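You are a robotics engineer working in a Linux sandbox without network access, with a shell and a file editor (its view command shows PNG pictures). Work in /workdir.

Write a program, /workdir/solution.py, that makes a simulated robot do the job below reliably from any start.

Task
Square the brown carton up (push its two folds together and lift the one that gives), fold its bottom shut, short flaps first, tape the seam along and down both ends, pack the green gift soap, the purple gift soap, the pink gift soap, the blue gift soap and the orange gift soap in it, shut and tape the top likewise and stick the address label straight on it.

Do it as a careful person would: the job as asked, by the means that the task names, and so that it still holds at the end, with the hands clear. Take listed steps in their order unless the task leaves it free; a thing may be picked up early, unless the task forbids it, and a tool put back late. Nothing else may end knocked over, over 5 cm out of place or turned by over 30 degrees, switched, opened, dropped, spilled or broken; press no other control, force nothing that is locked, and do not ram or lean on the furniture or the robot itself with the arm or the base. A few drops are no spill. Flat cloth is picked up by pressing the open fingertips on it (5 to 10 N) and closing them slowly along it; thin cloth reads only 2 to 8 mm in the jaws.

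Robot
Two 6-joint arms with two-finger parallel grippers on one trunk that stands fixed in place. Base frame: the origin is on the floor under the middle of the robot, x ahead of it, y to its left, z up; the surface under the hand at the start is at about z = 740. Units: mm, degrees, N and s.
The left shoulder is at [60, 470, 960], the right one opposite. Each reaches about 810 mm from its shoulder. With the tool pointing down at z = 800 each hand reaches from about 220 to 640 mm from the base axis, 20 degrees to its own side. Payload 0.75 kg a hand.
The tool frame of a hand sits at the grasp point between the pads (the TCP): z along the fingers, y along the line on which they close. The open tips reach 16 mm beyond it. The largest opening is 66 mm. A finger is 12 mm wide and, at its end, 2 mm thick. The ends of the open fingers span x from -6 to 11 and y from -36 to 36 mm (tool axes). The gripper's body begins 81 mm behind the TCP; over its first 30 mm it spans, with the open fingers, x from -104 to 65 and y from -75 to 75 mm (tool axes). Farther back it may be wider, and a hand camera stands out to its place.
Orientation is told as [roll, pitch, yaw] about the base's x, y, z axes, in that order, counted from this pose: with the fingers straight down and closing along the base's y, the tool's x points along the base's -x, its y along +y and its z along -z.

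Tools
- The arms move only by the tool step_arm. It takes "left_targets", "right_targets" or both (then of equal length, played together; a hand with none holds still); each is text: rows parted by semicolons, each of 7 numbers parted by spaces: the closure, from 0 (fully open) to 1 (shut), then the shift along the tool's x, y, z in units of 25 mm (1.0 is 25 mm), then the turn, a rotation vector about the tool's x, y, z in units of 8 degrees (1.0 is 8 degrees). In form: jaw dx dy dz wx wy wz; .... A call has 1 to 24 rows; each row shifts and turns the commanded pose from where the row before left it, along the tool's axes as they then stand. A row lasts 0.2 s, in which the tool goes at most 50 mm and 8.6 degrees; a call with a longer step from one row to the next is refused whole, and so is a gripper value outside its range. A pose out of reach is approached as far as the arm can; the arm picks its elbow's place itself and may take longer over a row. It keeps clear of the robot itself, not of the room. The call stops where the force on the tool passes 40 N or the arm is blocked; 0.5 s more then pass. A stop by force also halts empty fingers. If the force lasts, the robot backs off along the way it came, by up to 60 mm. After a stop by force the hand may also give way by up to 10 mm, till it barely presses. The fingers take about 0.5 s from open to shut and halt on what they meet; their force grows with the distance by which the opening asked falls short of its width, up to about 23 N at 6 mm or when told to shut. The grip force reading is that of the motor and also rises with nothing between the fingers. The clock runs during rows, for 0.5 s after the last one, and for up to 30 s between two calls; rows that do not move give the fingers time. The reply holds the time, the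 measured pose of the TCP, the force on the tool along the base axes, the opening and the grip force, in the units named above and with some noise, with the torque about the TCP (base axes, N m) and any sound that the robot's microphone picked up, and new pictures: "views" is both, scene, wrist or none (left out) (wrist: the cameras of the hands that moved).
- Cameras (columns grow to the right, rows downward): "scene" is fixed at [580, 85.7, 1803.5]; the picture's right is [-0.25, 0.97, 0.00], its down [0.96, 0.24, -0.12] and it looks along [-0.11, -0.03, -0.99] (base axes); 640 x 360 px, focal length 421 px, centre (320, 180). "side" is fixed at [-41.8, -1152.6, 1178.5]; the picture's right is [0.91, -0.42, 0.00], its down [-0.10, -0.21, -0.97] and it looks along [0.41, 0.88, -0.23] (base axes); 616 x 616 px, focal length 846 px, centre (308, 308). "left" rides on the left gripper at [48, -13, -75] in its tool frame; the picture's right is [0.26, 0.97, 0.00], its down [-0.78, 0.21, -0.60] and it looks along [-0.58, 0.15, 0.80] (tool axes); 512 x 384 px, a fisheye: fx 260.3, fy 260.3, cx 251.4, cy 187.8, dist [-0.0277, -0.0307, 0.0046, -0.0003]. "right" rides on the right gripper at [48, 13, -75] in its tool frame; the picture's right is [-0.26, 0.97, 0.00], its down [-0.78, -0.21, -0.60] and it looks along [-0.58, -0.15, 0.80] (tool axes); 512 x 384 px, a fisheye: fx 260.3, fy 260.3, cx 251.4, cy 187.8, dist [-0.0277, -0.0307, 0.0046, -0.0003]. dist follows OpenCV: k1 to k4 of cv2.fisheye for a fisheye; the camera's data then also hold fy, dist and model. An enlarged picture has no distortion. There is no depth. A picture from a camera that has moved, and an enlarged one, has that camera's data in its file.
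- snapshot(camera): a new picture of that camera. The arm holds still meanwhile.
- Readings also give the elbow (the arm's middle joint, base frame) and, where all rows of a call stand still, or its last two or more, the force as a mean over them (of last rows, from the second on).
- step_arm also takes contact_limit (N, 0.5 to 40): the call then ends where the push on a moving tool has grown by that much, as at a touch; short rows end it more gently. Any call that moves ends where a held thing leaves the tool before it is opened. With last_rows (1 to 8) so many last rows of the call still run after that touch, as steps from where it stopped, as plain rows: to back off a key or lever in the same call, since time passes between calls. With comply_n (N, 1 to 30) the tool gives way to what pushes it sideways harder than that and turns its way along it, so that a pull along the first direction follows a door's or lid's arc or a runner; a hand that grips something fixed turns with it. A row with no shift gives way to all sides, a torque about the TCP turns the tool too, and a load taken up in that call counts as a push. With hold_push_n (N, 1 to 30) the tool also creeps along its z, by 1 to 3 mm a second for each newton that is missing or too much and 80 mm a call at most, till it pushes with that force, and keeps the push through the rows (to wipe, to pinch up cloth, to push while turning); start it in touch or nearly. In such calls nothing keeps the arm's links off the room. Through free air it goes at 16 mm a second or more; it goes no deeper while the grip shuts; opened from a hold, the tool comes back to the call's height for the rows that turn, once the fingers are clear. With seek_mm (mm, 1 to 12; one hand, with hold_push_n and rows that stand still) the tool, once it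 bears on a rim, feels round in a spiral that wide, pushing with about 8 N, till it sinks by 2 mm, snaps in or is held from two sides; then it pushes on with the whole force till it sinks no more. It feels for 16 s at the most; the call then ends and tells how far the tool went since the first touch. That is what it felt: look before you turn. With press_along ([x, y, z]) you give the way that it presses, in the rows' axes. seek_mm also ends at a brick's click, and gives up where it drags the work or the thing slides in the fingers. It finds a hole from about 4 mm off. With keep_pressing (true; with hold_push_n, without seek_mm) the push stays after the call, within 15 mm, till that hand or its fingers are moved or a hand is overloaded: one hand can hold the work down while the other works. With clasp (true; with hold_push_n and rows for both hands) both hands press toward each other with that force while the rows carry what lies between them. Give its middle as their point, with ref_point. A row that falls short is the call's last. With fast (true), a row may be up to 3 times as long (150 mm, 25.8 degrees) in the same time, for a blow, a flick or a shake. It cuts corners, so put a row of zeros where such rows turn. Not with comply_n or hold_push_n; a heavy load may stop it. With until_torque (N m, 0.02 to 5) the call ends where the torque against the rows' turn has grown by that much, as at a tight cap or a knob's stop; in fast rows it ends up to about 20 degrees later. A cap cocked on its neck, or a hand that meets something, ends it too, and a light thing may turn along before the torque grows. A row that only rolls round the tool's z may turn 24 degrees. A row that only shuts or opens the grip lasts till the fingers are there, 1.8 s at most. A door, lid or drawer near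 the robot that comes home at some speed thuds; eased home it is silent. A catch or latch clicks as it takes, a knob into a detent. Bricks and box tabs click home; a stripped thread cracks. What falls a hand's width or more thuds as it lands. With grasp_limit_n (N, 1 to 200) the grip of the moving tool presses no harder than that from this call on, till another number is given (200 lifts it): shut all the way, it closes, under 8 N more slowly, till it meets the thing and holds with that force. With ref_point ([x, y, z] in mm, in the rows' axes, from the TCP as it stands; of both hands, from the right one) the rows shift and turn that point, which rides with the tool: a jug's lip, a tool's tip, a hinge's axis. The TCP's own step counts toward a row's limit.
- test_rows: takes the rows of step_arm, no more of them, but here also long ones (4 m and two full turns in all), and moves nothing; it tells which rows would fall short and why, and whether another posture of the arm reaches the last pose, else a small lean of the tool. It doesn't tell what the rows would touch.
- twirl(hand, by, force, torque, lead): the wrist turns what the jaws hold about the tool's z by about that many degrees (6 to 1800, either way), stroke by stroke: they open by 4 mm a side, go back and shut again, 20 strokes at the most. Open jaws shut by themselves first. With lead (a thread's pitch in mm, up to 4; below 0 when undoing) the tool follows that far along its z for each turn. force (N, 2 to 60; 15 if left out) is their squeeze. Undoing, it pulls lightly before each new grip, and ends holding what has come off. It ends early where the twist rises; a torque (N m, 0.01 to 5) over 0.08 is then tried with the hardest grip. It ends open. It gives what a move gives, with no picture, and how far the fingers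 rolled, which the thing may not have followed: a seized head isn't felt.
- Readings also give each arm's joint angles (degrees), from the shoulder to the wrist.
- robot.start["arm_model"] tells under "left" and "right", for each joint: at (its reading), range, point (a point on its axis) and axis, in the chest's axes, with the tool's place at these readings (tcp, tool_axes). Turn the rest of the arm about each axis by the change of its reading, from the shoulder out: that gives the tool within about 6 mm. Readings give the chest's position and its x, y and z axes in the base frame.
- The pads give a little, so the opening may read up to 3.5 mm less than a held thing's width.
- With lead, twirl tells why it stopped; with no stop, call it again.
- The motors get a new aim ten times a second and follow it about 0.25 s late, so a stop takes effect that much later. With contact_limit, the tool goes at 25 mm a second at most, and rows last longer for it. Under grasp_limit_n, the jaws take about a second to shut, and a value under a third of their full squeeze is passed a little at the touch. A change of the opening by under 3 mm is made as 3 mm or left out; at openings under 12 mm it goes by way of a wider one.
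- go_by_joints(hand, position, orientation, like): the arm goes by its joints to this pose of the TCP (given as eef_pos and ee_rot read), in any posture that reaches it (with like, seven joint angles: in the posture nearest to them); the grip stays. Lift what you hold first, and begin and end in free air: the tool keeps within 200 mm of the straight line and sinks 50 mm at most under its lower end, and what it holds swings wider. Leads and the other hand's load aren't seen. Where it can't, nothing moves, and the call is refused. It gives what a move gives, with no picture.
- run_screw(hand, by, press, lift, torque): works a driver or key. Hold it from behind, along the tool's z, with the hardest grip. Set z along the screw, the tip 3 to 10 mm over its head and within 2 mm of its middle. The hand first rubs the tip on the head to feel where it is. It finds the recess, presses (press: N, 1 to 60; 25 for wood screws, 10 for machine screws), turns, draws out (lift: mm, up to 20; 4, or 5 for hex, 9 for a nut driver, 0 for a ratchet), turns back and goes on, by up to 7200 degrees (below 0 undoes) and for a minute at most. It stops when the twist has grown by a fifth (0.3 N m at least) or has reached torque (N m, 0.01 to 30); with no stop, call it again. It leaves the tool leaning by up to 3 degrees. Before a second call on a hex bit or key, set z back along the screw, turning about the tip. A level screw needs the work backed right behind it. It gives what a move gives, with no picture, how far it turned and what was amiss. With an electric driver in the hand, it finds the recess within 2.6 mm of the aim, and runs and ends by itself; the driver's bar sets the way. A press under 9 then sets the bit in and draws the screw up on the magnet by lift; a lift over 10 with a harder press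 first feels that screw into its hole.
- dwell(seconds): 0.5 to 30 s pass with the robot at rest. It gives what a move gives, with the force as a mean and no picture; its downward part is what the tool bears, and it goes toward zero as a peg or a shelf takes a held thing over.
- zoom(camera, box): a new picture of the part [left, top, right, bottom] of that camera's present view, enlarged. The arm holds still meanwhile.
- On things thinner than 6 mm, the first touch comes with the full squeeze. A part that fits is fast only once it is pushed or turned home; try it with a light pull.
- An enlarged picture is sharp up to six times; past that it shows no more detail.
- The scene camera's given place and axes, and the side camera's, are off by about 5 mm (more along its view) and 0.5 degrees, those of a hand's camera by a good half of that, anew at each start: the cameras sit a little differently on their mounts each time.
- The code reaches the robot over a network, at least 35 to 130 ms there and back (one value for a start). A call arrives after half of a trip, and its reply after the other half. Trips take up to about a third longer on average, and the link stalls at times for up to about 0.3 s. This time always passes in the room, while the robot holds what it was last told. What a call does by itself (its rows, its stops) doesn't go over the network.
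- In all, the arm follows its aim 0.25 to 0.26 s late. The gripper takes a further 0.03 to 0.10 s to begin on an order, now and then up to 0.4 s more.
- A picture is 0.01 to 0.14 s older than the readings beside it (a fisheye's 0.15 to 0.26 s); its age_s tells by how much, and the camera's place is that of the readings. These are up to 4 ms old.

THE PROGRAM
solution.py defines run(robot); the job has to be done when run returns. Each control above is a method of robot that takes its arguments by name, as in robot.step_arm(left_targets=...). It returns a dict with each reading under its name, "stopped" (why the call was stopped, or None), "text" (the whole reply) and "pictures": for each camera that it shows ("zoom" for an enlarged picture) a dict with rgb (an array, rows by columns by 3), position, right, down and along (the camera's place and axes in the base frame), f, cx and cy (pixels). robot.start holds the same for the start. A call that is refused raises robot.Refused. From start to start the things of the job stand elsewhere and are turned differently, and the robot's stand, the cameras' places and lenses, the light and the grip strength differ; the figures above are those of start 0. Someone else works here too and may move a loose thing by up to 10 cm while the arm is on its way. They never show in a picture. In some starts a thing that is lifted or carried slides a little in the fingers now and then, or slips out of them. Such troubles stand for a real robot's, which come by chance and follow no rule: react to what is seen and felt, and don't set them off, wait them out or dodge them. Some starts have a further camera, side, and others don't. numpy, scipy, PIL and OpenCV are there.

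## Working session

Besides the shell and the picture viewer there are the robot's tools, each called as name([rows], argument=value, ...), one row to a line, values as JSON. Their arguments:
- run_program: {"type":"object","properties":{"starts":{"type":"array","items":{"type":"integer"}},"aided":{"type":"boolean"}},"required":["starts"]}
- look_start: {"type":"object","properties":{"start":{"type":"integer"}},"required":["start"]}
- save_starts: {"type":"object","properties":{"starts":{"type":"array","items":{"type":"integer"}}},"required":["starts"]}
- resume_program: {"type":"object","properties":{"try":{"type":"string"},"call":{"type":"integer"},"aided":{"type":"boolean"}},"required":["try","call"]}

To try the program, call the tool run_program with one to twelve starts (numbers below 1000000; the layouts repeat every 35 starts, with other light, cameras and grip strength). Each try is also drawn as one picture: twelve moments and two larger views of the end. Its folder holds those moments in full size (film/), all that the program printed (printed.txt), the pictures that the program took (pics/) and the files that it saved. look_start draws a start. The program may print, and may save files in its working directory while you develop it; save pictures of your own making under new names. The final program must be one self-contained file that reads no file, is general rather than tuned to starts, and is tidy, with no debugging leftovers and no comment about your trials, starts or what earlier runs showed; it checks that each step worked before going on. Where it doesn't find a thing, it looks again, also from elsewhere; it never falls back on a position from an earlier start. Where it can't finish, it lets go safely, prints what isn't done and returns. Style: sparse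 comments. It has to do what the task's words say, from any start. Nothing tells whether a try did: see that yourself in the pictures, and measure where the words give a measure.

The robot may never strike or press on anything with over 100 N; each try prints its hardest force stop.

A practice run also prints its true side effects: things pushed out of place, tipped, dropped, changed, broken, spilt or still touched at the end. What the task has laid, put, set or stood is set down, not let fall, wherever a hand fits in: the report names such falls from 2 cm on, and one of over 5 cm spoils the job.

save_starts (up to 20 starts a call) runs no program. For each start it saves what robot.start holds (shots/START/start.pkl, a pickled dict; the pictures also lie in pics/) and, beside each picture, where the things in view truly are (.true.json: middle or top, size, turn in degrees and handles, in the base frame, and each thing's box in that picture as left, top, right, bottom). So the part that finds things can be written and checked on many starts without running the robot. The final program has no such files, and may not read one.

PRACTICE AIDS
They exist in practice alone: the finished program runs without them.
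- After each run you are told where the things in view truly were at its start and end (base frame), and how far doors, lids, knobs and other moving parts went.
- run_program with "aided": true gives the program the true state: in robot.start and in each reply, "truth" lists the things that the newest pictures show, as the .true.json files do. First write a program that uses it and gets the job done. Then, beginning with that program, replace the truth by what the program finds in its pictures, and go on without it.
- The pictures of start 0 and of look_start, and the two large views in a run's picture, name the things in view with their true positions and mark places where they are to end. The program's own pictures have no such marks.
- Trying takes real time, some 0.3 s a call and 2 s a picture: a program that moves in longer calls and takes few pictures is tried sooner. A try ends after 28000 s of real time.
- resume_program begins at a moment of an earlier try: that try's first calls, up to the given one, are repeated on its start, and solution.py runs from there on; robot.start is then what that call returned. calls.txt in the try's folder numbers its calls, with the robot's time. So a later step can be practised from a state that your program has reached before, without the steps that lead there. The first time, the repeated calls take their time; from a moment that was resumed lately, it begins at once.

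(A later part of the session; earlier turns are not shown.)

```bash
cd /workdir && cat f/h_job.py
```

```text
    # ----------------------------------------------------------------------------- turning it over

    def turn_over(self):
        if self.carton.stance == ON_FLAPS:
            self.clasp(Carton(ON_END, self.turning_place + vec(0, 30, 0), 90), self.carton.middle - self.carton.u * 15, 0)
        if self.carton.stance == ON_END:
            self.clasp(Carton(STANDING, self.turning_place, 90), self.carton.middle - self.carton.u * 24, 90)

    def put_back(self):
        """A carton that has strayed from the taping place is out of the gun's reach."""
        goal = self.carton.moved(self.taping_place, self.taping_angle)
        if not self.carton.is_near(goal):
            self.clasp(goal, self.carton.at(0, 0, -24), 0)

    def clasp(self, goal, middle, roll):
        """Carry the carton between the right hand's open tips and the left hand's shut ones; they can roll it, too."""
        box = self.carton
        tumble, dip, lift = (0, 63, 3) if goal.stance == box.stance else (90, 13, 22)

        def pose(arm, part, gap=None, back=0):
            swing = (goal.angle - box.angle) * part
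            at = middle - arm.side * box.n * (78 + back)
            way = To(at, turn(box.n, roll) @ aim(box.angle, dip), 0)
            if gap is not None:
                way = box.tumbled(box.top + (goal.top - box.top) * part, rot_z(swing) @ turn(box.n, -tumble * part), gap)(way)
            if arm is self.right:
                return way
            square = box.angle + swing + 180
            return To(way.at, aim(square + np.clip(wrap(bearing(way.at - arm.shoulder) - square), -25, 25), dip), 1)

        def carry(arm):
            steps = [(0, None)] + [(part, lift) for part in np.linspace(0, 1, 13)] + [(1, -1)]
            return [pose(arm, part, gap).pushing(7 * arm.side * heading(box.angle + (goal.angle - box.angle) * part))
                    for part, gap in steps]

        for arm in self.rig.arms:
            arm.approach(pose(arm, 0, back=30), *carry(arm), back=UP * 90)
        self.rig.move({arm: [pose(arm, 0, back=10)] for arm in self.rig.arms})
        self.rig.trim(*self.rig.arms)
        self.rig.move({arm: carry(arm)[:1] for arm in self.rig.arms}, speed=25)
        self.rig.move({arm: carry(arm)[1:] for arm in self.rig.arms}, speed=55, spin=20)
        self.rig.move({arm: [pose(arm, 1, -1, 3).pushing(ZERO), pose(arm, 1, 5, 22)] for arm in self.rig.arms}, speed=40)
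        self.rig.move({arm: [pose(arm, 1, 110, 40)] for arm in self.rig.arms})
        self.look(goal, corner=4, flaps=8)

    def drag(self, place, angle):
        """Slide the open carton by its near short flap."""
        box, arm = self.carton, self.left
        goal = box.moved(place, angle)
        if box.is_near(goal):
            return
        arm.tip = ZERO
        way = [To(box.at(LONG, 0, 36) * (1 - t) + goal.at(LONG, 0, 36) * t,
                  aim(box.angle + (goal.angle - box.angle) * t + 180, 80)) for t in np.linspace(0, 1, 7)]
        arm.approach(way[0].by(UP * 75).shut(.35), *way, back=UP * 20)
        arm.go(way[0])
        arm.grip(1, rows=4, grasp_limit_n=200)
        if not 1 < arm.gap < 8:
            raise Trouble("the flap is not in the jaws")
        arm.move(*way[1:], speed=50, spin=15)
        self.rig.follow({arm: way[-1:]}, tolerance=2.5)
        arm.move(To(jaw=.35, push=ZERO), To(), To())
        arm.shift(UP * 80)
        arm.empty()
        self.look(goal)

    def break_in(self):
        """The long flaps are too stiff at first to be folded without shifting the carton."""
        self.splay((62, -20, 10), (58, 30, 30), SPLAYED)

    def spread(self):
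        """Long flaps that stand upright would catch on the short ones."""
        left, right = self.carton.flaps[2:]
        if max(left, right) > -12:
            self.splay((50, 22), (47 if right > -12 else 32, 27), (-19, -27))

    def splay(self, left, right, outcome):
        """Take each long flap in a hand and bend it outward through these angles."""
        box = self.carton
        angles = {arm: (-now if abs(now) > 12 else 7, *later)
                  for arm, now, later in zip(self.rig.arms, box.flaps[2:], (left, right))}

        def pose(arm, stage, length=44):
            swing = turn(box.u, -arm.side * np.interp(stage, range(len(left) + 1), angles[arm]))
            return To(box.at(42 + arm.side * 33, -arm.side * SHORT, -2) + swing @ UP * length, swing @ aim(box.angle - 90, 88))

        def bend(first, last):
            self.rig.move({arm: [pose(arm, stage) for stage in np.linspace(first, last, 9)[1:]]
                           for arm in self.rig.arms}, spin=20)

        for arm in self.rig.arms:
            arm.tip = ZERO
            arm.approach(pose(arm, 0, 115).shut(.3), *(pose(arm, stage / 2) for stage in range(5)), back=UP * 20)
        self.rig.move({arm: [pose(arm, 0)] for arm in self.rig.arms})
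        self.rig.trim(*self.rig.arms)
        self.rig.move({arm: [To(jaw=1)] * 4 for arm in self.rig.arms}, grasp_limit_n=200)
        if not all(1 < arm.gap < 8 for arm in self.rig.arms):
            raise Trouble("a flap is not in the jaws")
        for stage in range(1, len(left) + 1):
            bend(stage - 1, stage)
            self.rig.wait(2 if stage < len(left) else .5)
        self.rig.move({arm: [To(jaw=.45)] * 3 + [pose(arm, len(left), 115)] for arm in self.rig.arms})
        for arm in self.rig.arms:
            arm.shift(UP * 40)
            arm.empty()
        self.look(box.folded(*box.flaps[:2], *outcome), flaps=5)

    # ------------------------------------------------------------------------------------- packing

    def pack(self, colour):
        """After a slip the soap may lie lower, beside its board, or in the carton already."""
        self.rig.tuck()
        box, depth = self.carton, 7 if colour in self.inside_without else 2
        inside = self.eye.close_up(box.top, 300).colours(grid(box.at(0, 0, -50), box.angle, 60, 95, 3))
        inside = np.log(cv2.blur(inside, (3, 3)) + 10)
        change = norm(inside - self.inside_without.setdefault(colour, inside), axis=2)
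        try:
            self.find_soap(colour)
        except Trouble:
            if np.mean(change > .4) < .05:
                raise
        else:
            self.put_soap(colour, depth)
        del self.soaps[colour]

    def put_soap(self, colour, depth):
        box, arm = self.carton, self.left
        along, lean, rise = SLOTS[colour]

        def above(z, dip=75):
            return To(level(box.at(along, -22, 0), z), turn(box.n, lean) @ aim(box.angle + 180, dip))

        way = [above(955, 60), above(892, 73), above(830 + rise)]
        grip, dip = self.take_soap(colour, depth, way)
        try:
            arm.move(grip.by(UP * 45).shut(), grip.by(UP * 175).shut(), way[0], speed=150)
            self.rig.trim(arm)
            arm.move(*way[1:])
            with suppress(Trouble):
                arm.lower(above(753 + rise + 29 * cos(lean) + 25 * sin(abs(lean)) + 39 * sin(75 - dip)))
            if arm.at[2] > box.top[2] + 8:
                raise Trouble(f"the {colour} soap does not go into the carton")
        except Trouble:
            if 43 < arm.gap < 55:
                arm.move(To(level(arm.at, 955)), grip.by(UP * 175).shut(), grip.by(UP * 30).shut())
            raise
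        if not 43 < arm.gap < 55:
            raise Trouble(f"the {colour} soap slipped")
        arm.grip(.11)
        arm.load = 0
        arm.move(To(arm.goal.at - arm.rot[:, 2] * 20), *way[1::-1])
        arm.empty()
        self.look(box.folded(0, 0, *SPLAYED), flaps=8)

    def take_soap(self, colour, depth, way):
        arm, soap = self.left, self.soaps[colour]
        arm.tip = ZERO
        grip, dip = self.soap_grip(soap, depth, way)
        arm.approach(grip.by(UP * 62), grip, grip.by(UP * 175), *way, back=UP * 53)
        seen = refined(self.eye.glance(arm), soap, SOAP, 14, 12)
        if not seen:
            raise Trouble(f"the {colour} soap is not under the hand")
        grip = soap.carrying(grip, seen)
        arm.go(grip.by(UP * 24), speed=60)
        arm.lower(grip)
        arm.grip(1, rows=6, grasp_limit_n=16)
        if not 48 < arm.gap < 55:
            raise Trouble(f"the {colour} soap is not well in the jaws")
        arm.load = .11
        return grip, dip

    def find_soap(self, colour):
        """The soap on the table that lies nearest to where this one was seen last."""
        def finder(picture):
            others = [soap.middle for name, soap in self.soaps.items() if name != colour]
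            soaps = [soap for soap in find_soaps(picture, near, 270) if not self.carton.roof(soap.middle[None], -8).any()
                     and all(norm(soap.middle - other) > 12 for other in others)]
            return min(soaps, key=lambda soap: norm(soap.middle - near), default=None)

        near = self.soaps[colour].middle
        self.soaps[colour] = self.eye.find(f"the {colour} soap", finder, near, 320)

    def soap_grip(self, soap, depth, way):
        """The most upright grip across the soap that the arm can reach and carry on from."""
        def pose(azimuth, dip, side):
            return To(soap.at(0, 0, -depth), aim(azimuth, dip) @ turn(vec(1, 0, 0), side), 0)

        def cost(choice):
            grip = pose(*choice)
            outline = grip.at + HAND_OUTLINE @ grip.rot.T
            return (10 * max(norm(arm.wrist(grip)) - REACH, 0) + 60 * any(outline[:, 2] < self.carton.roof(outline, 6))
                    - choice[1] + 2 * abs(choice[2]) + 15 * grip.rot[1, 2])

        arm = self.left
        for choice in sorted(product((soap.angle, soap.angle + 180), (75, 68, 62, 56), (0, 8, -8, 15, -15, 22, -22)),
                             key=cost):
            grip = pose(*choice)
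            if any(least > 8 for least, _ in arm.postures([grip.by(UP * 115), grip, grip.by(UP * 175), *way])):
                return grip, choice[1]
        raise Trouble("a soap is out of reach")

    # ---------------------------------------------------------------------------- folding the top

    def fold_top(self):
        """The soaps stop the short flaps at level, so they have to be held until a long flap is over them."""
        begun = self.carton.flaps[2] > 35 and self.carton.flaps[:2].min() > 45
        if not begun:
            self.spread()
            self.drag(self.taping_place, self.taping_angle)
        box, left, right, pose = self.carton, self.left, self.right, self.on_long_flap
        if not begun:
            self.hold_short_flaps()
            left.approach(pose(left, -32, 50, 22), pose(left, 85, 50), back=UP * 70)
            self.rig.follow({left: [pose(left, angle, 50) for angle in np.linspace(-30, 72, 8)]})
            right.shift(right.rot[:, 2] * -40, UP * 110 - box.n * 40)
            right.empty()
        else:
            left.approach(pose(left, 20, 50, 18), pose(left, 85, 50), back=UP * 70)
            self.rig.follow({left: [pose(left, 40, 50), pose(left, 56, 50)]})
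        self.rig.follow({left: [pose(left, 72, 50), pose(left, 86, 50)]})
        left.move(self.brace().by(UP * 3).pushing(-3 * UP), speed=60)
        left.hold_down(self.brace(), 16)
        right.approach(pose(right, -32, off=22), pose(right, 85), back=UP * 70 - box.u * 20)
        self.rig.follow({right: [pose(right, angle) for angle in np.linspace(-30, 86, 9)]})
        self.leave_long_flaps()

    def hold_short_flaps(self):
        """Each hand folds one in; then the right hand's open fingers wedge between the two."""
        box, left, right = self.carton, self.left, self.right

        def pose(arm, angle):
            length = np.interp(angle, (40, 100), (48, 56 if arm is right else 38))
            at = (box.at(-arm.side * LONG, -10, -6)
                  + flap_point(arm.side * box.u, max(angle, 0), length, np.interp(angle, (-20, 0, 90), (25, 8, 2))))
            if arm is left:
                return To(at, aim(box.angle - 90, 47), 1)
            return To(at, frame(tan(15) * box.n - UP, box.u), 0)

        right.tip = vec(0, -33, 16)
        for arm in self.rig.arms:
            arm.approach(pose(arm, -20), pose(arm, 50), pose(arm, 100), back=UP * 80)
        self.rig.follow({arm: [pose(arm, angle) for angle in np.linspace(0, 100, 7)] for arm in self.rig.arms})
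        self.rig.follow({right: [To(box.at(along, -10, -18)) for along in (-44, -34)]}, tolerance=3)
        right.move(To(box.at(-34, -10, -26), push=-14 * UP))
        left.shift(box.u * 55 + UP * 55, box.n * 30 + UP * 60)

    # ----------------------------------------------------------------------------------- labelling

    def stick_label(self):
        untouched = self.pinch is None
        if untouched or not self.label_at(self.label_place()):
            if untouched or self.label_at(self.label, 120):
                self.put_back()
                self.take_label()
            self.lay_label()
        self.press_label()

    def label_place(self, up=1):
        return Thing(self.carton.at(0, LABEL_ACROSS, up), self.carton.angle - 90)

    def label_at(self, place, span=35):
        return find_label(self.eye.close_up(place.middle, 2 * span + 170), place.middle, span, place.angle)

    def take_label(self):
        """Pinch the corner that juts out over the feeder, and peel the label off."""
        label, arm = self.find_label(self.label.middle, 120), self.right
        arm.empty()
        arm.tip = ZERO
        grips = [To(label.at(*LABEL_GRIP, 2), frame(aim(label.angle + azimuth, 16)[:, 2], UP), .65)
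                 for azimuth in range(75, 100, 5)]
        starts = [grip.by(-50 * grip.rot[:, 2]) for grip in grips]
        arm.travel(starts[1].by(UP * 130), starts[1], grips[1])
        start = arm.first_allowed(starts)
        grip = start.by(50 * start.rot[:, 2])
        arm.go(start)
        arm.go(grip, speed=40)
        arm.grip(1, rows=5, grasp_limit_n=200)
        self.label, self.pinch = label, grip.shut()
        arm.held = np.array([(label.at(a, b) - grip.at) @ grip.rot for a in (-57, 57) for b in (-38, 38)])
        arm.shift(UP * 20, UP * 50 - heading(label.angle) * 10, speed=30)
        arm.shift(UP * 100)

    def lay_label(self):
        """Lay it beside the seam, far end first, and hold that end down while the jaws let go."""
        box, arm, other, above = self.carton, self.right, self.left, self.label_place(47)
        arm.tip = ZERO
        hover = self.label.carrying(self.pinch, above)
        hover = hover._replace(rot=turn(box.n, -10) @ hover.rot)
        pin = To(box.at(-25, LABEL_ACROSS, 0), aim(bearing(box.top - other.shoulder) - 4, 46), 1)
        other.travel(pin.by(UP * 100 + box.n * 120), pin)
        arm.approach(hover, hover.by(-UP * 35), back=UP * 95)
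        held = refined(self.eye.close_up(box.top, 300), above, drooping_label(hover.at[2]), 20, 15)
        if not held:
            raise Trouble("the label is not in the jaws")
        laid = held.carrying(arm.pose(arm.q), self.label_place(12))
        arm.go(laid.by(UP * 20), laid, speed=30)
        other.go(pin.by(UP * 30))
        other.move(pin.pushing(-8 * UP), speed=30)
        arm.grip(.85)
        arm.move(arm.first_allowed(To(laid.at - 36 * box.n, turn(box.u, dip) @ laid.rot) for dip in (12, 18, 24)), speed=25)
        arm.grip(1)
        other.shift(UP * 40, UP * 50 + box.n * 110)
        arm.shift(UP * 110)
        self.look()
        if not self.label_at(self.label_place()):
            raise Trouble("the label has not stayed on the carton")

    def press_label(self):
        box, arm, place = self.carton, self.right, self.label_place()
        arm.empty()
        label = self.find_label(place.middle, 35, place.angle)
        dabs = [To(label.at(along, across), aim(box.angle, 72), 1) for along, across in (
            (0, 0), (0, 26), (-44, 26), (-44, 0), (-44, -24), (0, -24), (44, -24), (44, 0), (44, 26))]
        arm.approach(dabs[0].by(UP * 15), *dabs, back=UP * 90)
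        for dab in dabs:
            arm.move(dab.by(UP * 10), dab.pushing(-7 * UP), To(), dab.by(UP * 10).pushing(ZERO), speed=50)
        arm.shift(UP * 90)
        self.look()
        if abs(self.find_label(label.middle, 35, label.angle).angle - self.label_place().angle) > 8:
            raise Trouble("the label is askew")


def flap_point(inward, angle, length, off):
    """From a flap's hinge to a point `off` outside its face, when it is folded in by `angle`."""
    return length * (inward * sin(angle) + UP * cos(angle)) + off * (UP * sin(angle) - inward * cos(angle))


SPLAYED = (-4, -29)
SLOTS = dict(zip(WRAPPERS, ((-52, -20, 0), (52, 20, 0), (0, 0, 0), (-50, -18, 30), (50, 18, 30))))
LABEL_GRIP, LABEL_ACROSS = (-49, -24), -32
```

```bash
cd /workdir && cat f/b_arm.py
```

```text
# -------------------------------------------------------------------------------------------- arms

JOINT_RANGE = np.array([[-175, 175], [-104, 70], [2, 178], [-175, 175], [-105, 126], [-175, 175]], float)
STIFFNESS = vec(77, 477, 409, 18, 67, 19)           # N m / rad
SAG = vec(0, .11, .1, .6, .35, 0)                   # degrees / N m
STICTION = vec(.13, .29, .2, .18, .24, .13)         # degrees
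STICTION_LOADED = vec(0, .055, .045, 0, 0, 0)       # degrees / N m
UPPER_ARM, FOREARM, HAND = vec(60, 0, 300), 300, 199.7
REACH = 558                                         # shoulder to wrist; farther out the joints bind
TIP = vec(0, 0, 16)
HAND_OUTLINE = np.array([(x, side * y, z) for side in (-1, 1) for x, y, z in (
    (0, 36, 16), (25, 75, -73), (-25, 75, -73), (25, 75, -98), (-25, 75, -98), (65, 25, -70),
    (-110, 25, -96), (-110, 25, -138), (-45, 35, -200), *((36, 35, -back) for back in range(125, 201, 15)))], float)
CLUTTER_TOP = 850


class Row(NamedTuple):
    """Joint angles that are wanted, and those that must be ordered to get them from soft joints."""
    wanted: np.ndarray
    ordered: np.ndarray
    jaw: float
    push: np.ndarray
    slack: np.ndarray


def margin(q):
    return np.minimum(q - JOINT_RANGE[:, 0], JOINT_RANGE[:, 1] - q).min()


class Arm:
    def __init__(self, rig, name):
        self.rig, self.name = rig, name
        self.side = 1 if name == "right" else -1
        self.shoulder = vec(60, -470 * self.side, 960)
        self.zero = np.zeros(6)     # how far the joints truly stand from their readings
        self.bias = np.zeros(6)
        self.busy = False
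        self.empty()
        self.read(rig.robot.start)
        self.rest(0)

    def empty(self):
        self.tip, self.load, self.held = TIP, 0, np.zeros((0, 3))

    def pose(self, q):
        tcp, rot, _ = self.forward(q)
        return To(tcp + rot @ self.tip, rot, self.row.jaw, self.row.push)

    @property
    def at(self):
        return self.pose(self.q).at

    @property
    def rot(self):
        return self.pose(self.q).rot

    @property
    def goal(self):
        return self.pose(self.row.wanted)

    @property
    def lag(self):
        return self.goal.at - self.at

    def read(self, reply):
        rot = Rotation.from_euler("xyz", reply[self.name + "_ee_rot"], True).as_matrix() @ FINGERS_DOWN
        self.gap, self.force = reply[self.name + "_finger_gap"], reply[self.name + "_force"]
        self.q = np.delete(vec(*reply[self.name + "_joint angles"]), 2)
        for q in self.inverse(To(reply[self.name + "_eef_pos"] + rot @ self.tip, rot)):
            finer = wrap(q + self.zero)
            if abs(finer[4]) > 8 and np.abs(finer - self.q).max() < 5:
                self.q = finer

    def rest(self, jaw):
        self.row, self.synced = Row(self.q, self.q, jaw, ZERO, np.zeros(6)), False

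    def forward(self, q):
        """The TCP, the tool's axes, and a point and an axis for each joint."""
        s, q = self.side, q + self.zero
        waist = rot_z(s * q[0])
        forearm = waist @ rot_y(q[1] + q[2])
        rolled = forearm @ rot_z(s * q[3])
        rot = rolled @ rot_y(q[4]) @ rot_z(s * q[5])
        shoulder = self.shoulder
        elbow = shoulder + waist @ rot_y(q[1]) @ UPPER_ARM
        wrist = elbow + FOREARM * forearm[:, 2]
        points = np.array([shoulder, shoulder, elbow, wrist, wrist, wrist])
        axes = np.array([s * UP, waist[:, 1], waist[:, 1], s * forearm[:, 2], rolled[:, 1], s * rot[:, 2]])
        return wrist + HAND * rot[:, 2], rot, (points, axes)

    def wrist(self, pose):
        return pose.at - pose.rot @ (self.tip + HAND * UP) - self.shoulder

    def eased(self, pose):
        """The pose, with the hand leant back about its working point as far as the arm's reach asks."""
        wrist, point = self.wrist(pose), pose.at - self.shoulder
        if norm(wrist) <= REACH:
            return pose
        hand, distance = norm(point - wrist), norm(point)
        lean = (acos(unit(point - wrist) @ unit(point))
                - acos((hand ** 2 + distance ** 2 - REACH ** 2) / (2 * hand * distance)))
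        return pose._replace(rot=turn(unit(np.cross(wrist, point)), -min(lean, 35)) @ pose.rot)

    def inverse(self, pose):
        """The joint angles for a pose, with the wrist bent either way."""
        wrist, upper, crank = self.wrist(pose), norm(UPPER_ARM), atan(UPPER_ARM[0], UPPER_ARM[2])
        span = norm(wrist)
        if span > upper + FOREARM - 1:
            return []
        waist = bearing(wrist)
        lean = acos(wrist[2] / span) - acos((upper ** 2 + span ** 2 - FOREARM ** 2) / (2 * upper * span))
        bend = acos((span ** 2 - upper ** 2 - FOREARM ** 2) / (2 * upper * FOREARM))
        w = (rot_z(waist) @ rot_y(lean + bend)).T @ pose.rot
        return [wrap(vec(self.side * waist, lean - crank, bend + crank, self.side * atan(s * w[1, 2], s * w[0, 2]),
                         s * acos(w[2, 2]), self.side * atan(s * w[2, 1], -s * w[2, 0])) - self.zero) for s in (1, -1)]

    def track(self, poses, q):
        """Joint angles along poses, going on from q without regard to the joints' ranges."""
        path = []
        for pose in poses:
            steps = [wrap(other - q) for other in self.inverse(self.eased(pose))]
            if not steps:
                raise Trouble(f"the {self.name} hand cannot reach {pose.at.round()}")
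            q = q + min(steps, key=lambda step: np.abs(step).max())
            path.append(q)

    def postures(self, poses):
        """For each way to bend the wrist: its least margin along poses, and its angles at the first."""
        poses = [pose.pushing(ZERO) for pose in poses]
        fine = poses[:1] + [a.toward(b, t) for a, b in zip(poses, poses[1:]) for t in (.25, .5, .75, 1)]
        if any(not self.inverse(self.eased(pose)) for pose in fine):
            return []
        paths = [self.track(fine, q) for q in self.inverse(self.eased(poses[0]))]
        return [(min(min(margin(q), 2 * abs(q[4])) for q in path), path[0]) for path in paths]

    def jacobian(self, q):
        tcp, rot, (points, axes) = self.forward(q)
        return np.cross(axes, tcp + rot @ self.tip - points).T / 1000

    def gravity(self, q):
        tcp, rot, (points, axes) = self.forward(q)
        shoulder, elbow, wrist = points[1:4]
        masses = ((1, .8, shoulder + .8 * (elbow - shoulder)), (2, 1.1, (elbow + wrist) / 2),
                  (5, 1.1, wrist + 90 * rot[:, 2]), (5, self.load, tcp + 60 * rot[:, 2]))
        return sum(9.81e-3 * kg * np.cross(centre - points, axes)[:, 2] * (np.arange(6) <= last)
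                   for last, kg, centre in masses)

    def rows(self, steps):
        """Turn (angles, jaw, push) steps into rows that make up for sag, friction and the push."""
        last, rows = self.row, []
        for q, jaw, push in steps:
            if margin(q) < -8 or np.abs(q - last.wanted).max() > 60:
                raise Trouble(f"the {self.name} wrist cannot turn that way")
            q = np.clip(q, *JOINT_RANGE.T)
            slack, weight = np.clip(last.slack + (q - last.wanted) / .04, -1, 1), self.gravity(q)
            ordered = (q + self.bias - SAG * weight + (STICTION + STICTION_LOADED * np.abs(weight)) * slack
                       + np.degrees(self.jacobian(q).T @ push / STIFFNESS))
            count = self.count(last.ordered, ordered, 48, 8.4)
            rows += [Row(q, part, jaw, push, slack) for part in np.linspace(last.ordered, ordered, count + 1)[1:]]
            last = rows[-1]
        return rows

    def count(self, first, last, shift, angle):
        """How many rows a move by the joints needs to keep each within a shift and a turn."""
        parts = 1 + int(np.abs(last - first).max() / 10)
        poses = [self.forward(q - self.zero) for q in np.linspace(first, last, parts + 1)]
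        return 1 + int(parts * max(max(norm(b[0] - a[0]) / shift, norm(turn_between(a[1], b[1])) / angle)
                                   for a, b in zip(poses, poses[1:])))

    def spell(self, rows):
        poses = [self.forward(row.ordered - self.zero) for row in [self.row] + rows]
        return ";".join(" ".join(f"{value:.5f}" for value in (
            row.jaw, *a[1].T @ (b[0] - a[0]) / 25, *turn_between(a[1], b[1]) / 8))
            for row, a, b in zip(rows, poses, poses[1:]))

    def sweep(self, postures, speed):
        steps, last = [], self.row.wanted
        for q in postures:
            count = max(self.count(last, q, speed * .2, 7.8), int(np.abs(q - last).max() / 14) + 1)
            steps += [(part, self.row.jaw, ZERO) for part in np.linspace(last, q, count + 1)[1:]]
            last = q
        return steps

    def jump(self, wanted, ordered):
        tcp, rot, _ = self.forward(ordered - self.zero)
        self.rig.call("go_by_joints", hand=self.name, position=tcp.tolist(),
                      orientation=Rotation.from_matrix(rot @ FINGERS_DOWN).as_euler("xyz", True).tolist(),
                      like=np.insert(ordered, 2, 0).tolist())
        self.row, self.synced = self.row._replace(wanted=wanted, ordered=ordered), True

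    def sync(self):
        """After a stop the robot's aim is only roughly known, and rows count from it."""
        if not self.synced:
            self.jump(self.row.wanted, self.row.ordered)

    def outline(self, q):
        tcp, rot, _ = self.forward(q)
        return tcp + np.vstack([HAND_OUTLINE, self.held]) @ rot.T

    def first_allowed(self, poses):
        """The first of some near poses that the robot does not find too close to its own deck."""
        for pose in map(self.goal.then, poses):
            row = self.rows([(self.track([pose], self.row.wanted)[0], pose.jaw, pose.push)])[-1]
            if "fall short" not in self.rig.call("test_rows", **{self.name + "_targets": self.spell([row])})["text"]:
                break
        return pose

    def is_free(self, q):
        points = self.outline(q)
        other = self.rig.left if self is self.rig.right else self.rig.right
        elbow, wrist = other.forward(other.q)[2][0][2:4]
        links = np.vstack([np.linspace(elbow, wrist, 5), other.outline(other.q)])
        return (points[:, 2] > self.rig.floor(points)).all() and norm(points[:, None] - links, axis=2).min() > 55

    def route(self, goal):
        """Postures that lead to `goal`, raised at the shoulder just enough to pass over everything."""
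        for lifts in sorted(product(range(0, 73, 8), repeat=2), key=lambda pair: sum(pair) + max(pair) / 2):
            vias = [np.maximum(q - vec(0, lift, 0, 0, 0, 0), np.minimum(q, JOINT_RANGE[:, 0] + 25))
                    for q, lift in zip((self.row.wanted, goal), lifts)]
            if all(map(self.is_free, vias)) and all(map(self.is_free, np.linspace(*vias, 30))):
                return vias + [goal]
        raise Trouble(f"the {self.name} arm has no free way")

    def glide(self, postures, speed=220):
        """Go through postures by the joints. Rows cannot pass a straight wrist, so that is jumped over."""
        self.bias, pending, last = np.zeros(6), [], self.row.wanted
        self.sync()
        for q in postures:
            if last[4] * q[4] < 0:
                before, after = (last + (q - last) * np.clip((abs(last[4]) + d) / abs(q - last)[4], 0, 1)
                                 for d in (-14, 14))
                self.rig.play({self: self.sweep(pending + [before], speed)})
                self.jump(after, after)
                pending = []
            pending.append(q)
            last = q
        self.rig.play({self: self.sweep(pending, speed)})

    def posture(self, *poses):
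        """The joint angles for the first pose that serve the later ones best."""
        choices = [(least, q) for least, q in self.postures(poses) if least > 0]
        if not choices:
            raise Trouble(f"the {self.name} hand cannot reach {poses[0].at.round()} and on")
        return max(choices, key=lambda c: min(c[0], 25) - np.abs(c[1] - self.q).max() / 50 + 4 * (c[1][4] > 0))[1]

    def travel(self, *poses):
        if poses[0].jaw is not None:
            self.row = self.row._replace(jaw=poses[0].jaw)
        self.glide(self.route(self.posture(*poses)))

    def approach(self, start, *later, back=UP * 70):
        self.travel(start.by(back), start, *later)
        self.go(start)

    def move(self, *way, **options):
        self.rig.move({self: way}, **options)

    def shift(self, *shifts, **options):
        start = self.goal.at
        self.move(*(To(start + total, push=ZERO) for total in np.cumsum(shifts, axis=0)), **options)

    def go(self, *way, **options):
        self.move(*way, **options)
        self.rig.trim(self)

    def grip(self, jaw, rows=3, **options):
        self.rig.play({self: [(self.row.wanted, jaw, self.row.push)] * rows}, **options)

    def lower(self, goal):
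        """Go down in short moves, so that what is in the way is noticed before it is pressed hard."""
        start = self.goal
        for part in np.linspace(0, 1, int(norm(goal.at - start.at) / 8) + 2)[1:]:
            height = self.at[2]
            self.move(start.toward(start.then(goal), part), speed=25)
            if self.lag[2] < -4.5 and height - self.at[2] < 3:
                raise Trouble(f"something is in the {self.name} hand's way")

    def feel(self, reach, step=1.5):
        """Creep down until more than the joints' friction holds the hand back; give the height at which it rests."""
        start, forces = self.goal.at, []
        for depth in np.arange(step, reach + 2 * step, step):
            self.move(To(start - UP * depth), speed=20)
            if len(forces) > 2 and self.force[2] > 1.2 * np.median(forces) + 4:
                return self.at[2]
            forces.append(self.force[2])
        raise Trouble(f"the {self.name} hand felt nothing")

    def press(self, force):
        """Bear on what the hand touches, with every joint's friction taken up the way that it pushes."""
        self.row = self.row._replace(wanted=self.q, slack=np.clip(self.jacobian(self.q).T @ force / .3, -1, 1))
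        self.move(To(push=force), To())

    def hold_down(self, pose, force):
        for part in (.6, .8, 1):
            self.move(pose.pushing(-force * part * UP), speed=30)
            if self.force[2] > 26:
                break

    def relax(self):
        self.row = self.row._replace(slack=-self.row.slack)
        self.move(To(push=ZERO), To())

    def let_go(self):
        """Set down what is still held, except the sticky label, and draw back."""
        with suppress(Trouble):
            if self.row.push.any():
                self.relax()
            if self.load:
                self.grip(1)
            if self.load and self.gap > 1:
                self.feel(self.at[2] - TABLE, 4)
        self.tip, self.load, self.busy = TIP, 0, False
        with suppress(Trouble):
            if self.gap > 1 and not len(self.held):
                self.grip(max(.75 - self.gap / 66, 0), grasp_limit_n=200)
            if self.at[2] < 1000:
                self.shift(-40 * self.rot[:, 2], UP * 80)


class Rig:
    """Both arms, and the room that they have to keep clear of."""

    def __init__(self, robot):
        self.robot, self.sounds = robot, []
        self.left, self.right = self.arms = Arm(self, "left"), Arm(self, "right")
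        self.card, self.carton = Thing(vec(540, 0, TABLE), 0), None

    def floor(self, points):
        """How high a travelling hand must stay over these places."""
        floor = np.clip(TABLE + 1.6 * (self.card.ahead(points) + 40), CLUTTER_TOP, 1040)
        if self.carton is not None:
            floor = np.maximum(floor, self.carton.roof(points))
        return floor

    def call(self, tool, **options):
        try:
            reply = getattr(self.robot, tool)(**options)
        except self.robot.Refused as refusal:
            raise Trouble(f"{tool} was refused: {refusal}") from None
        for line in reply["text"].splitlines():
            if line.startswith("heard:"):
                self.sounds += line[6:].replace(",", " ").split()
        for arm in self.arms if "left_eef_pos" in reply else ():
            arm.read(reply)
            if reply["stopped"]:
                arm.rest(arm.row.jaw)
        if reply["stopped"]:
            raise Trouble(reply["stopped"])
        return reply

    def play(self, paths, **options):
        """A row that falls short ends its call for both hands, so the rows after it are sent again."""
        paths = {arm: arm.rows(steps) for arm, steps in paths.items()}
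        done, count = 0, max(map(len, paths.values()))
        while done < count:
            parts = {arm: (rows + rows[-1:] * count)[done:min(done + 24, count)] for arm, rows in paths.items()}
            targets = {arm.name + "_targets": arm.spell(rows) for arm, rows in parts.items()}
            for arm, rows in parts.items():
                arm.row = rows[-1]
            short = re.search(r"the arm can: row (\d+)", self.call("step_arm", views="none", **targets, **options)["text"])
            done += int(short[1]) if short else 24
            for arm, rows in parts.items() if short else ():
                arm.row, arm.synced = rows[int(short[1]) - 1], False

    def move(self, ways, speed=100, spin=38, **options):
        """Take the hands through their waypoints on straight lines, in step with each other."""
        now, poses = {arm: arm.goal for arm in ways}, {arm: [] for arm in ways}
        for stage in zip_longest(*ways.values(), fillvalue=To()):
            legs = {arm: (now[arm], now[arm].then(way)) for arm, way in zip(ways, stage)}
            count = int(np.ceil(max(max(5 * norm(b.at - a.at) / speed, 5 * norm(turn_between(a.rot, b.rot)) / spin,
                                        norm(b.push - a.push) / 3, 1) for a, b in legs.values())))
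            for arm, (start, end) in legs.items():
                poses[arm] += [start.toward(end, (i + 1) / count) for i in range(count)]
                now[arm] = end
        self.play({arm: [(q, pose.jaw, pose.push) for q, pose in zip(arm.track(path, arm.row.wanted), path)]
                   for arm, path in poses.items()}, **options)

    def trim(self, *arms):
        """Work off what is left of the hands' lag in free air."""
        for _ in range(2):
            arms = [arm for arm in arms if norm(arm.lag) > 1]
            for arm in arms:
                error, slack = arm.row.wanted - arm.q, arm.row.slack
                off = np.abs(error) > .05
                arm.bias = np.clip(arm.bias + .7 * error * off * (np.abs(slack) > .99), -.35, .35)
                arm.row = arm.row._replace(slack=np.where(off, np.sign(error), slack))
            if arms:
                self.move({arm: [To()] * 2 for arm in arms})

    def follow(self, ways, tolerance=5, tries=3, most=12):
        """Like move, against a resistance: the push grows with the lag, up to `most` each way."""
        for stage in zip(*ways.values()):
            for _ in range(tries):
                steps = {}
                for arm, way in zip(ways, stage):
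                    jacobian = arm.jacobian(arm.q)
                    give, axes = np.linalg.eigh(1000 * (jacobian / STIFFNESS) @ jacobian.T)
                    push = axes.T @ arm.row.push + .7 * np.minimum(1 / give, 1.2) * (axes.T @ arm.lag)
                    steps[arm] = [way.pushing(axes @ np.clip(push, -most, most))]
                self.move(steps, speed=60)
                if all(norm(arm.lag) < tolerance for arm in ways):
                    break

    def wait(self, seconds):
        self.call("dwell", seconds=seconds)

    def tuck(self, *arms):
        """Fold arms away, out of the scene camera's sight and each other's way."""
        routes = {}
        for arm in arms or [arm for arm in self.arms if not arm.busy]:
            goal = np.r_[-50, -45, 122, arm.row.wanted[3:]]
            if np.abs(goal - arm.row.wanted).max() > 1:
                arm.sync()
                arm.bias, routes[arm] = np.zeros(6), arm.sweep(arm.route(goal), speed=235)
        if routes:
            self.play(routes)
```

View /workdir/runs/135_start127/film.png

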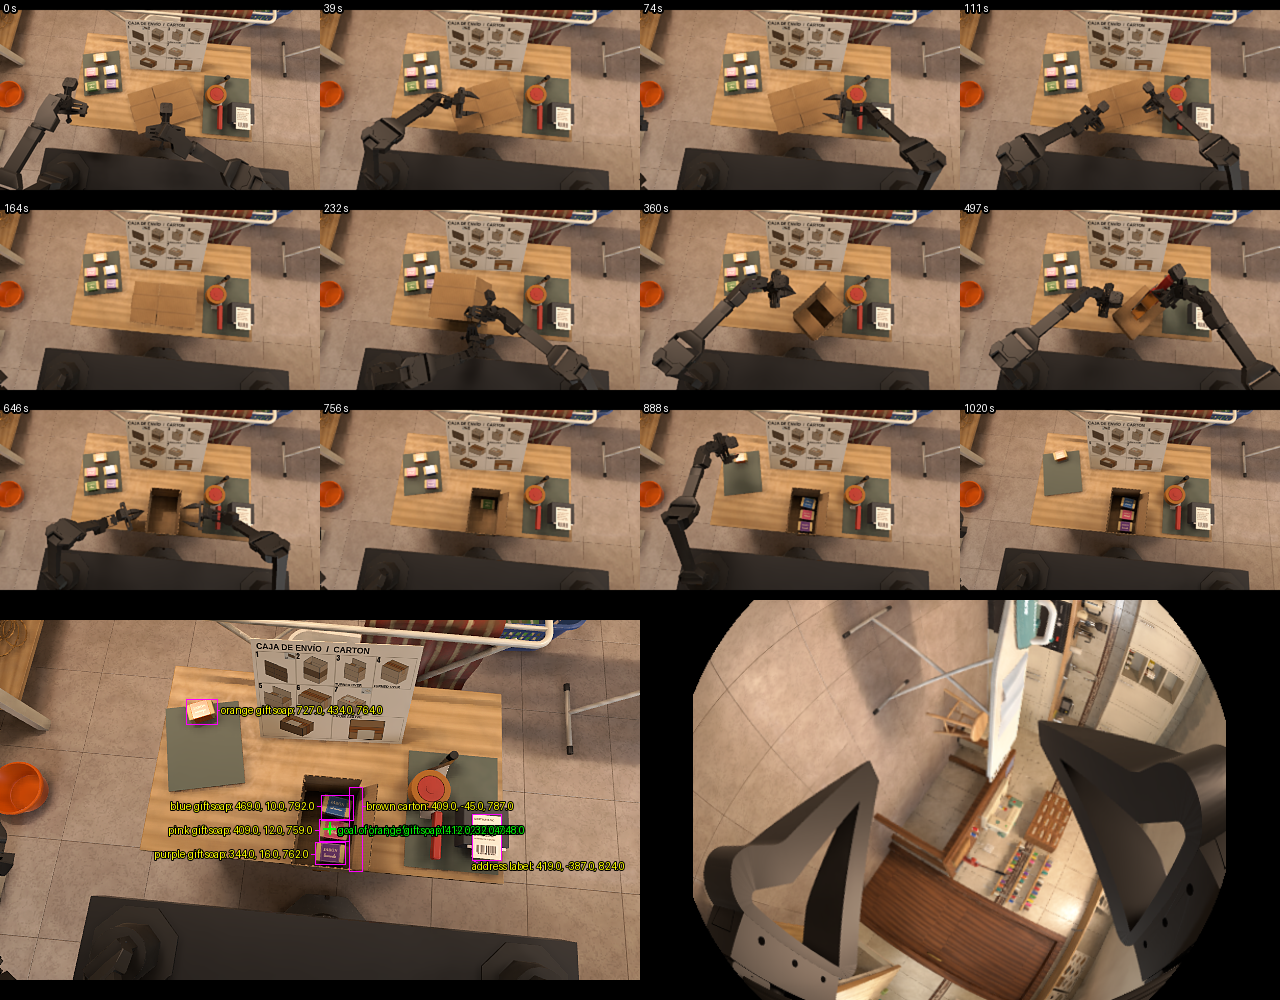

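```bash
cd /workdir && ls runs/135_start127 runs/135_start127/pics | tail -70; sed -n 480,590p runs/135_start127/calls.txt | cut -c1-170
```

```text
388_zoom.json
388_zoom.png
408_zoom.json
408_zoom.png
432_zoom.json
432_zoom.png
458_zoom.json
458_zoom.png
459_zoom.json
459_zoom.png
460_zoom.json
460_zoom.png
466_zoom.json
466_zoom.png
488_zoom.json
488_zoom.png
489_zoom.json
489_zoom.png
491_zoom.json
491_zoom.png
496_zoom.json
496_zoom.png
515_zoom.json
515_zoom.png
516_zoom.json
516_zoom.png
518_zoom.json
518_zoom.png
523_zoom.json
523_zoom.png
544_zoom.json
544_zoom.png
545_zoom.json
545_zoom.png
547_zoom.json
547_zoom.png
552_zoom.json
552_zoom.png
572_zoom.json
572_zoom.png
573_zoom.json
573_zoom.png
574_zoom.json
574_zoom.png
580_zoom.json
580_zoom.png
589_zoom.json
589_zoom.png
590_zoom.json
590_zoom.png
591_zoom.json
591_zoom.png
594_zoom.json
594_zoom.png
604_zoom.json
604_zoom.png
605_zoom.json
605_zoom.png
606_zoom.json
606_zoom.png
611_zoom.json
611_zoom.png
620_zoom.json
620_zoom.png
621_zoom.json
621_zoom.png
623_zoom.json
623_zoom.png
628_zoom.json
628_zoom.png
480 819.4 s step_arm
481 820.4 s step_arm
482 822.6 s step_arm
483 823.5 s step_arm
484 824.5 s step_arm
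485 825.5 s step_arm
486 826.4 s step_arm
487 827.4 s step_arm
488 828.3 s step_arm
489 829.5 s step_arm
490 832.0 s step_arm
491 837.4 s step_arm
492 837.5 s zoom
493 839.9 s zoom
494 839.9 s zoom
495 845.1 s step_arm
496 846.2 s step_arm
497 847.2 s step_arm
498 848.1 s step_arm
499 848.2 s zoom
500 849.6 s step_arm
501 850.5 s step_arm
502 851.5 s step_arm
503 852.5 s step_arm
504 853.4 s step_arm
505 855.8 s step_arm
506 860.5 s step_arm
507 861.5 s step_arm
508 862.5 s step_arm
509 864.2 s step_arm
510 865.2 s step_arm
511 866.1 s step_arm
512 867.1 s step_arm
513 868.0 s step_arm
514 869.2 s step_arm
515 870.6 s step_arm
516 872.9 s step_arm
517 878.3 s step_arm
518 879.3 s step_arm
519 879.3 s zoom
520 882.2 s zoom
521 882.3 s zoom
522 887.5 s step_arm
523 888.8 s step_arm
524 889.7 s step_arm
525 890.7 s step_arm
526 890.7 s zoom
527 892.1 s step_arm
528 893.1 s step_arm
529 894.1 s step_arm
530 895.0 s step_arm
531 896.2 s step_arm
532 897.9 s step_arm
533 899.3 s step_arm
534 903.6 s step_arm
535 903.7 s zoom
536 922.2 s zoom
537 922.2 s zoom
538 927.3 s step_arm
539 928.5 s step_arm
540 928.5 s zoom
541 930.0 s step_arm
542 930.9 s step_arm
543 931.9 s step_arm
544 932.8 s step_arm
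545 934.0 s step_arm
546 935.9 s step_arm
547 937.3 s step_arm
548 941.7 s step_arm
549 941.7 s zoom
550 959.4 s zoom
551 959.5 s zoom
552 964.5 s step_arm
553 965.7 s step_arm
554 966.6 s step_arm
555 967.6 s step_arm
556 967.6 s zoom
557 969.1 s step_arm
558 970.0 s step_arm
559 971.0 s step_arm
560 971.9 s step_arm
561 973.1 s step_arm
562 974.8 s step_arm
563 976.0 s step_arm
564 980.4 s step_arm
565 980.4 s zoom
566 996.5 s zoom
567 996.5 s zoom
568 1001.6 s step_arm
569 1002.7 s step_arm
570 1003.7 s step_arm
571 1004.6 s step_arm
572 1004.7 s zoom
573 1006.1 s step_arm
574 1007.1 s step_arm
575 1008.0 s step_arm
576 1009.0 s step_arm
577 1009.9 s step_arm
578 1010.9 s step_arm
579 1011.8 s step_arm
580 1013.0 s step_arm
581 1014.9 s step_arm
582 1016.0 s step_arm
583 1020.2 s step_arm
```

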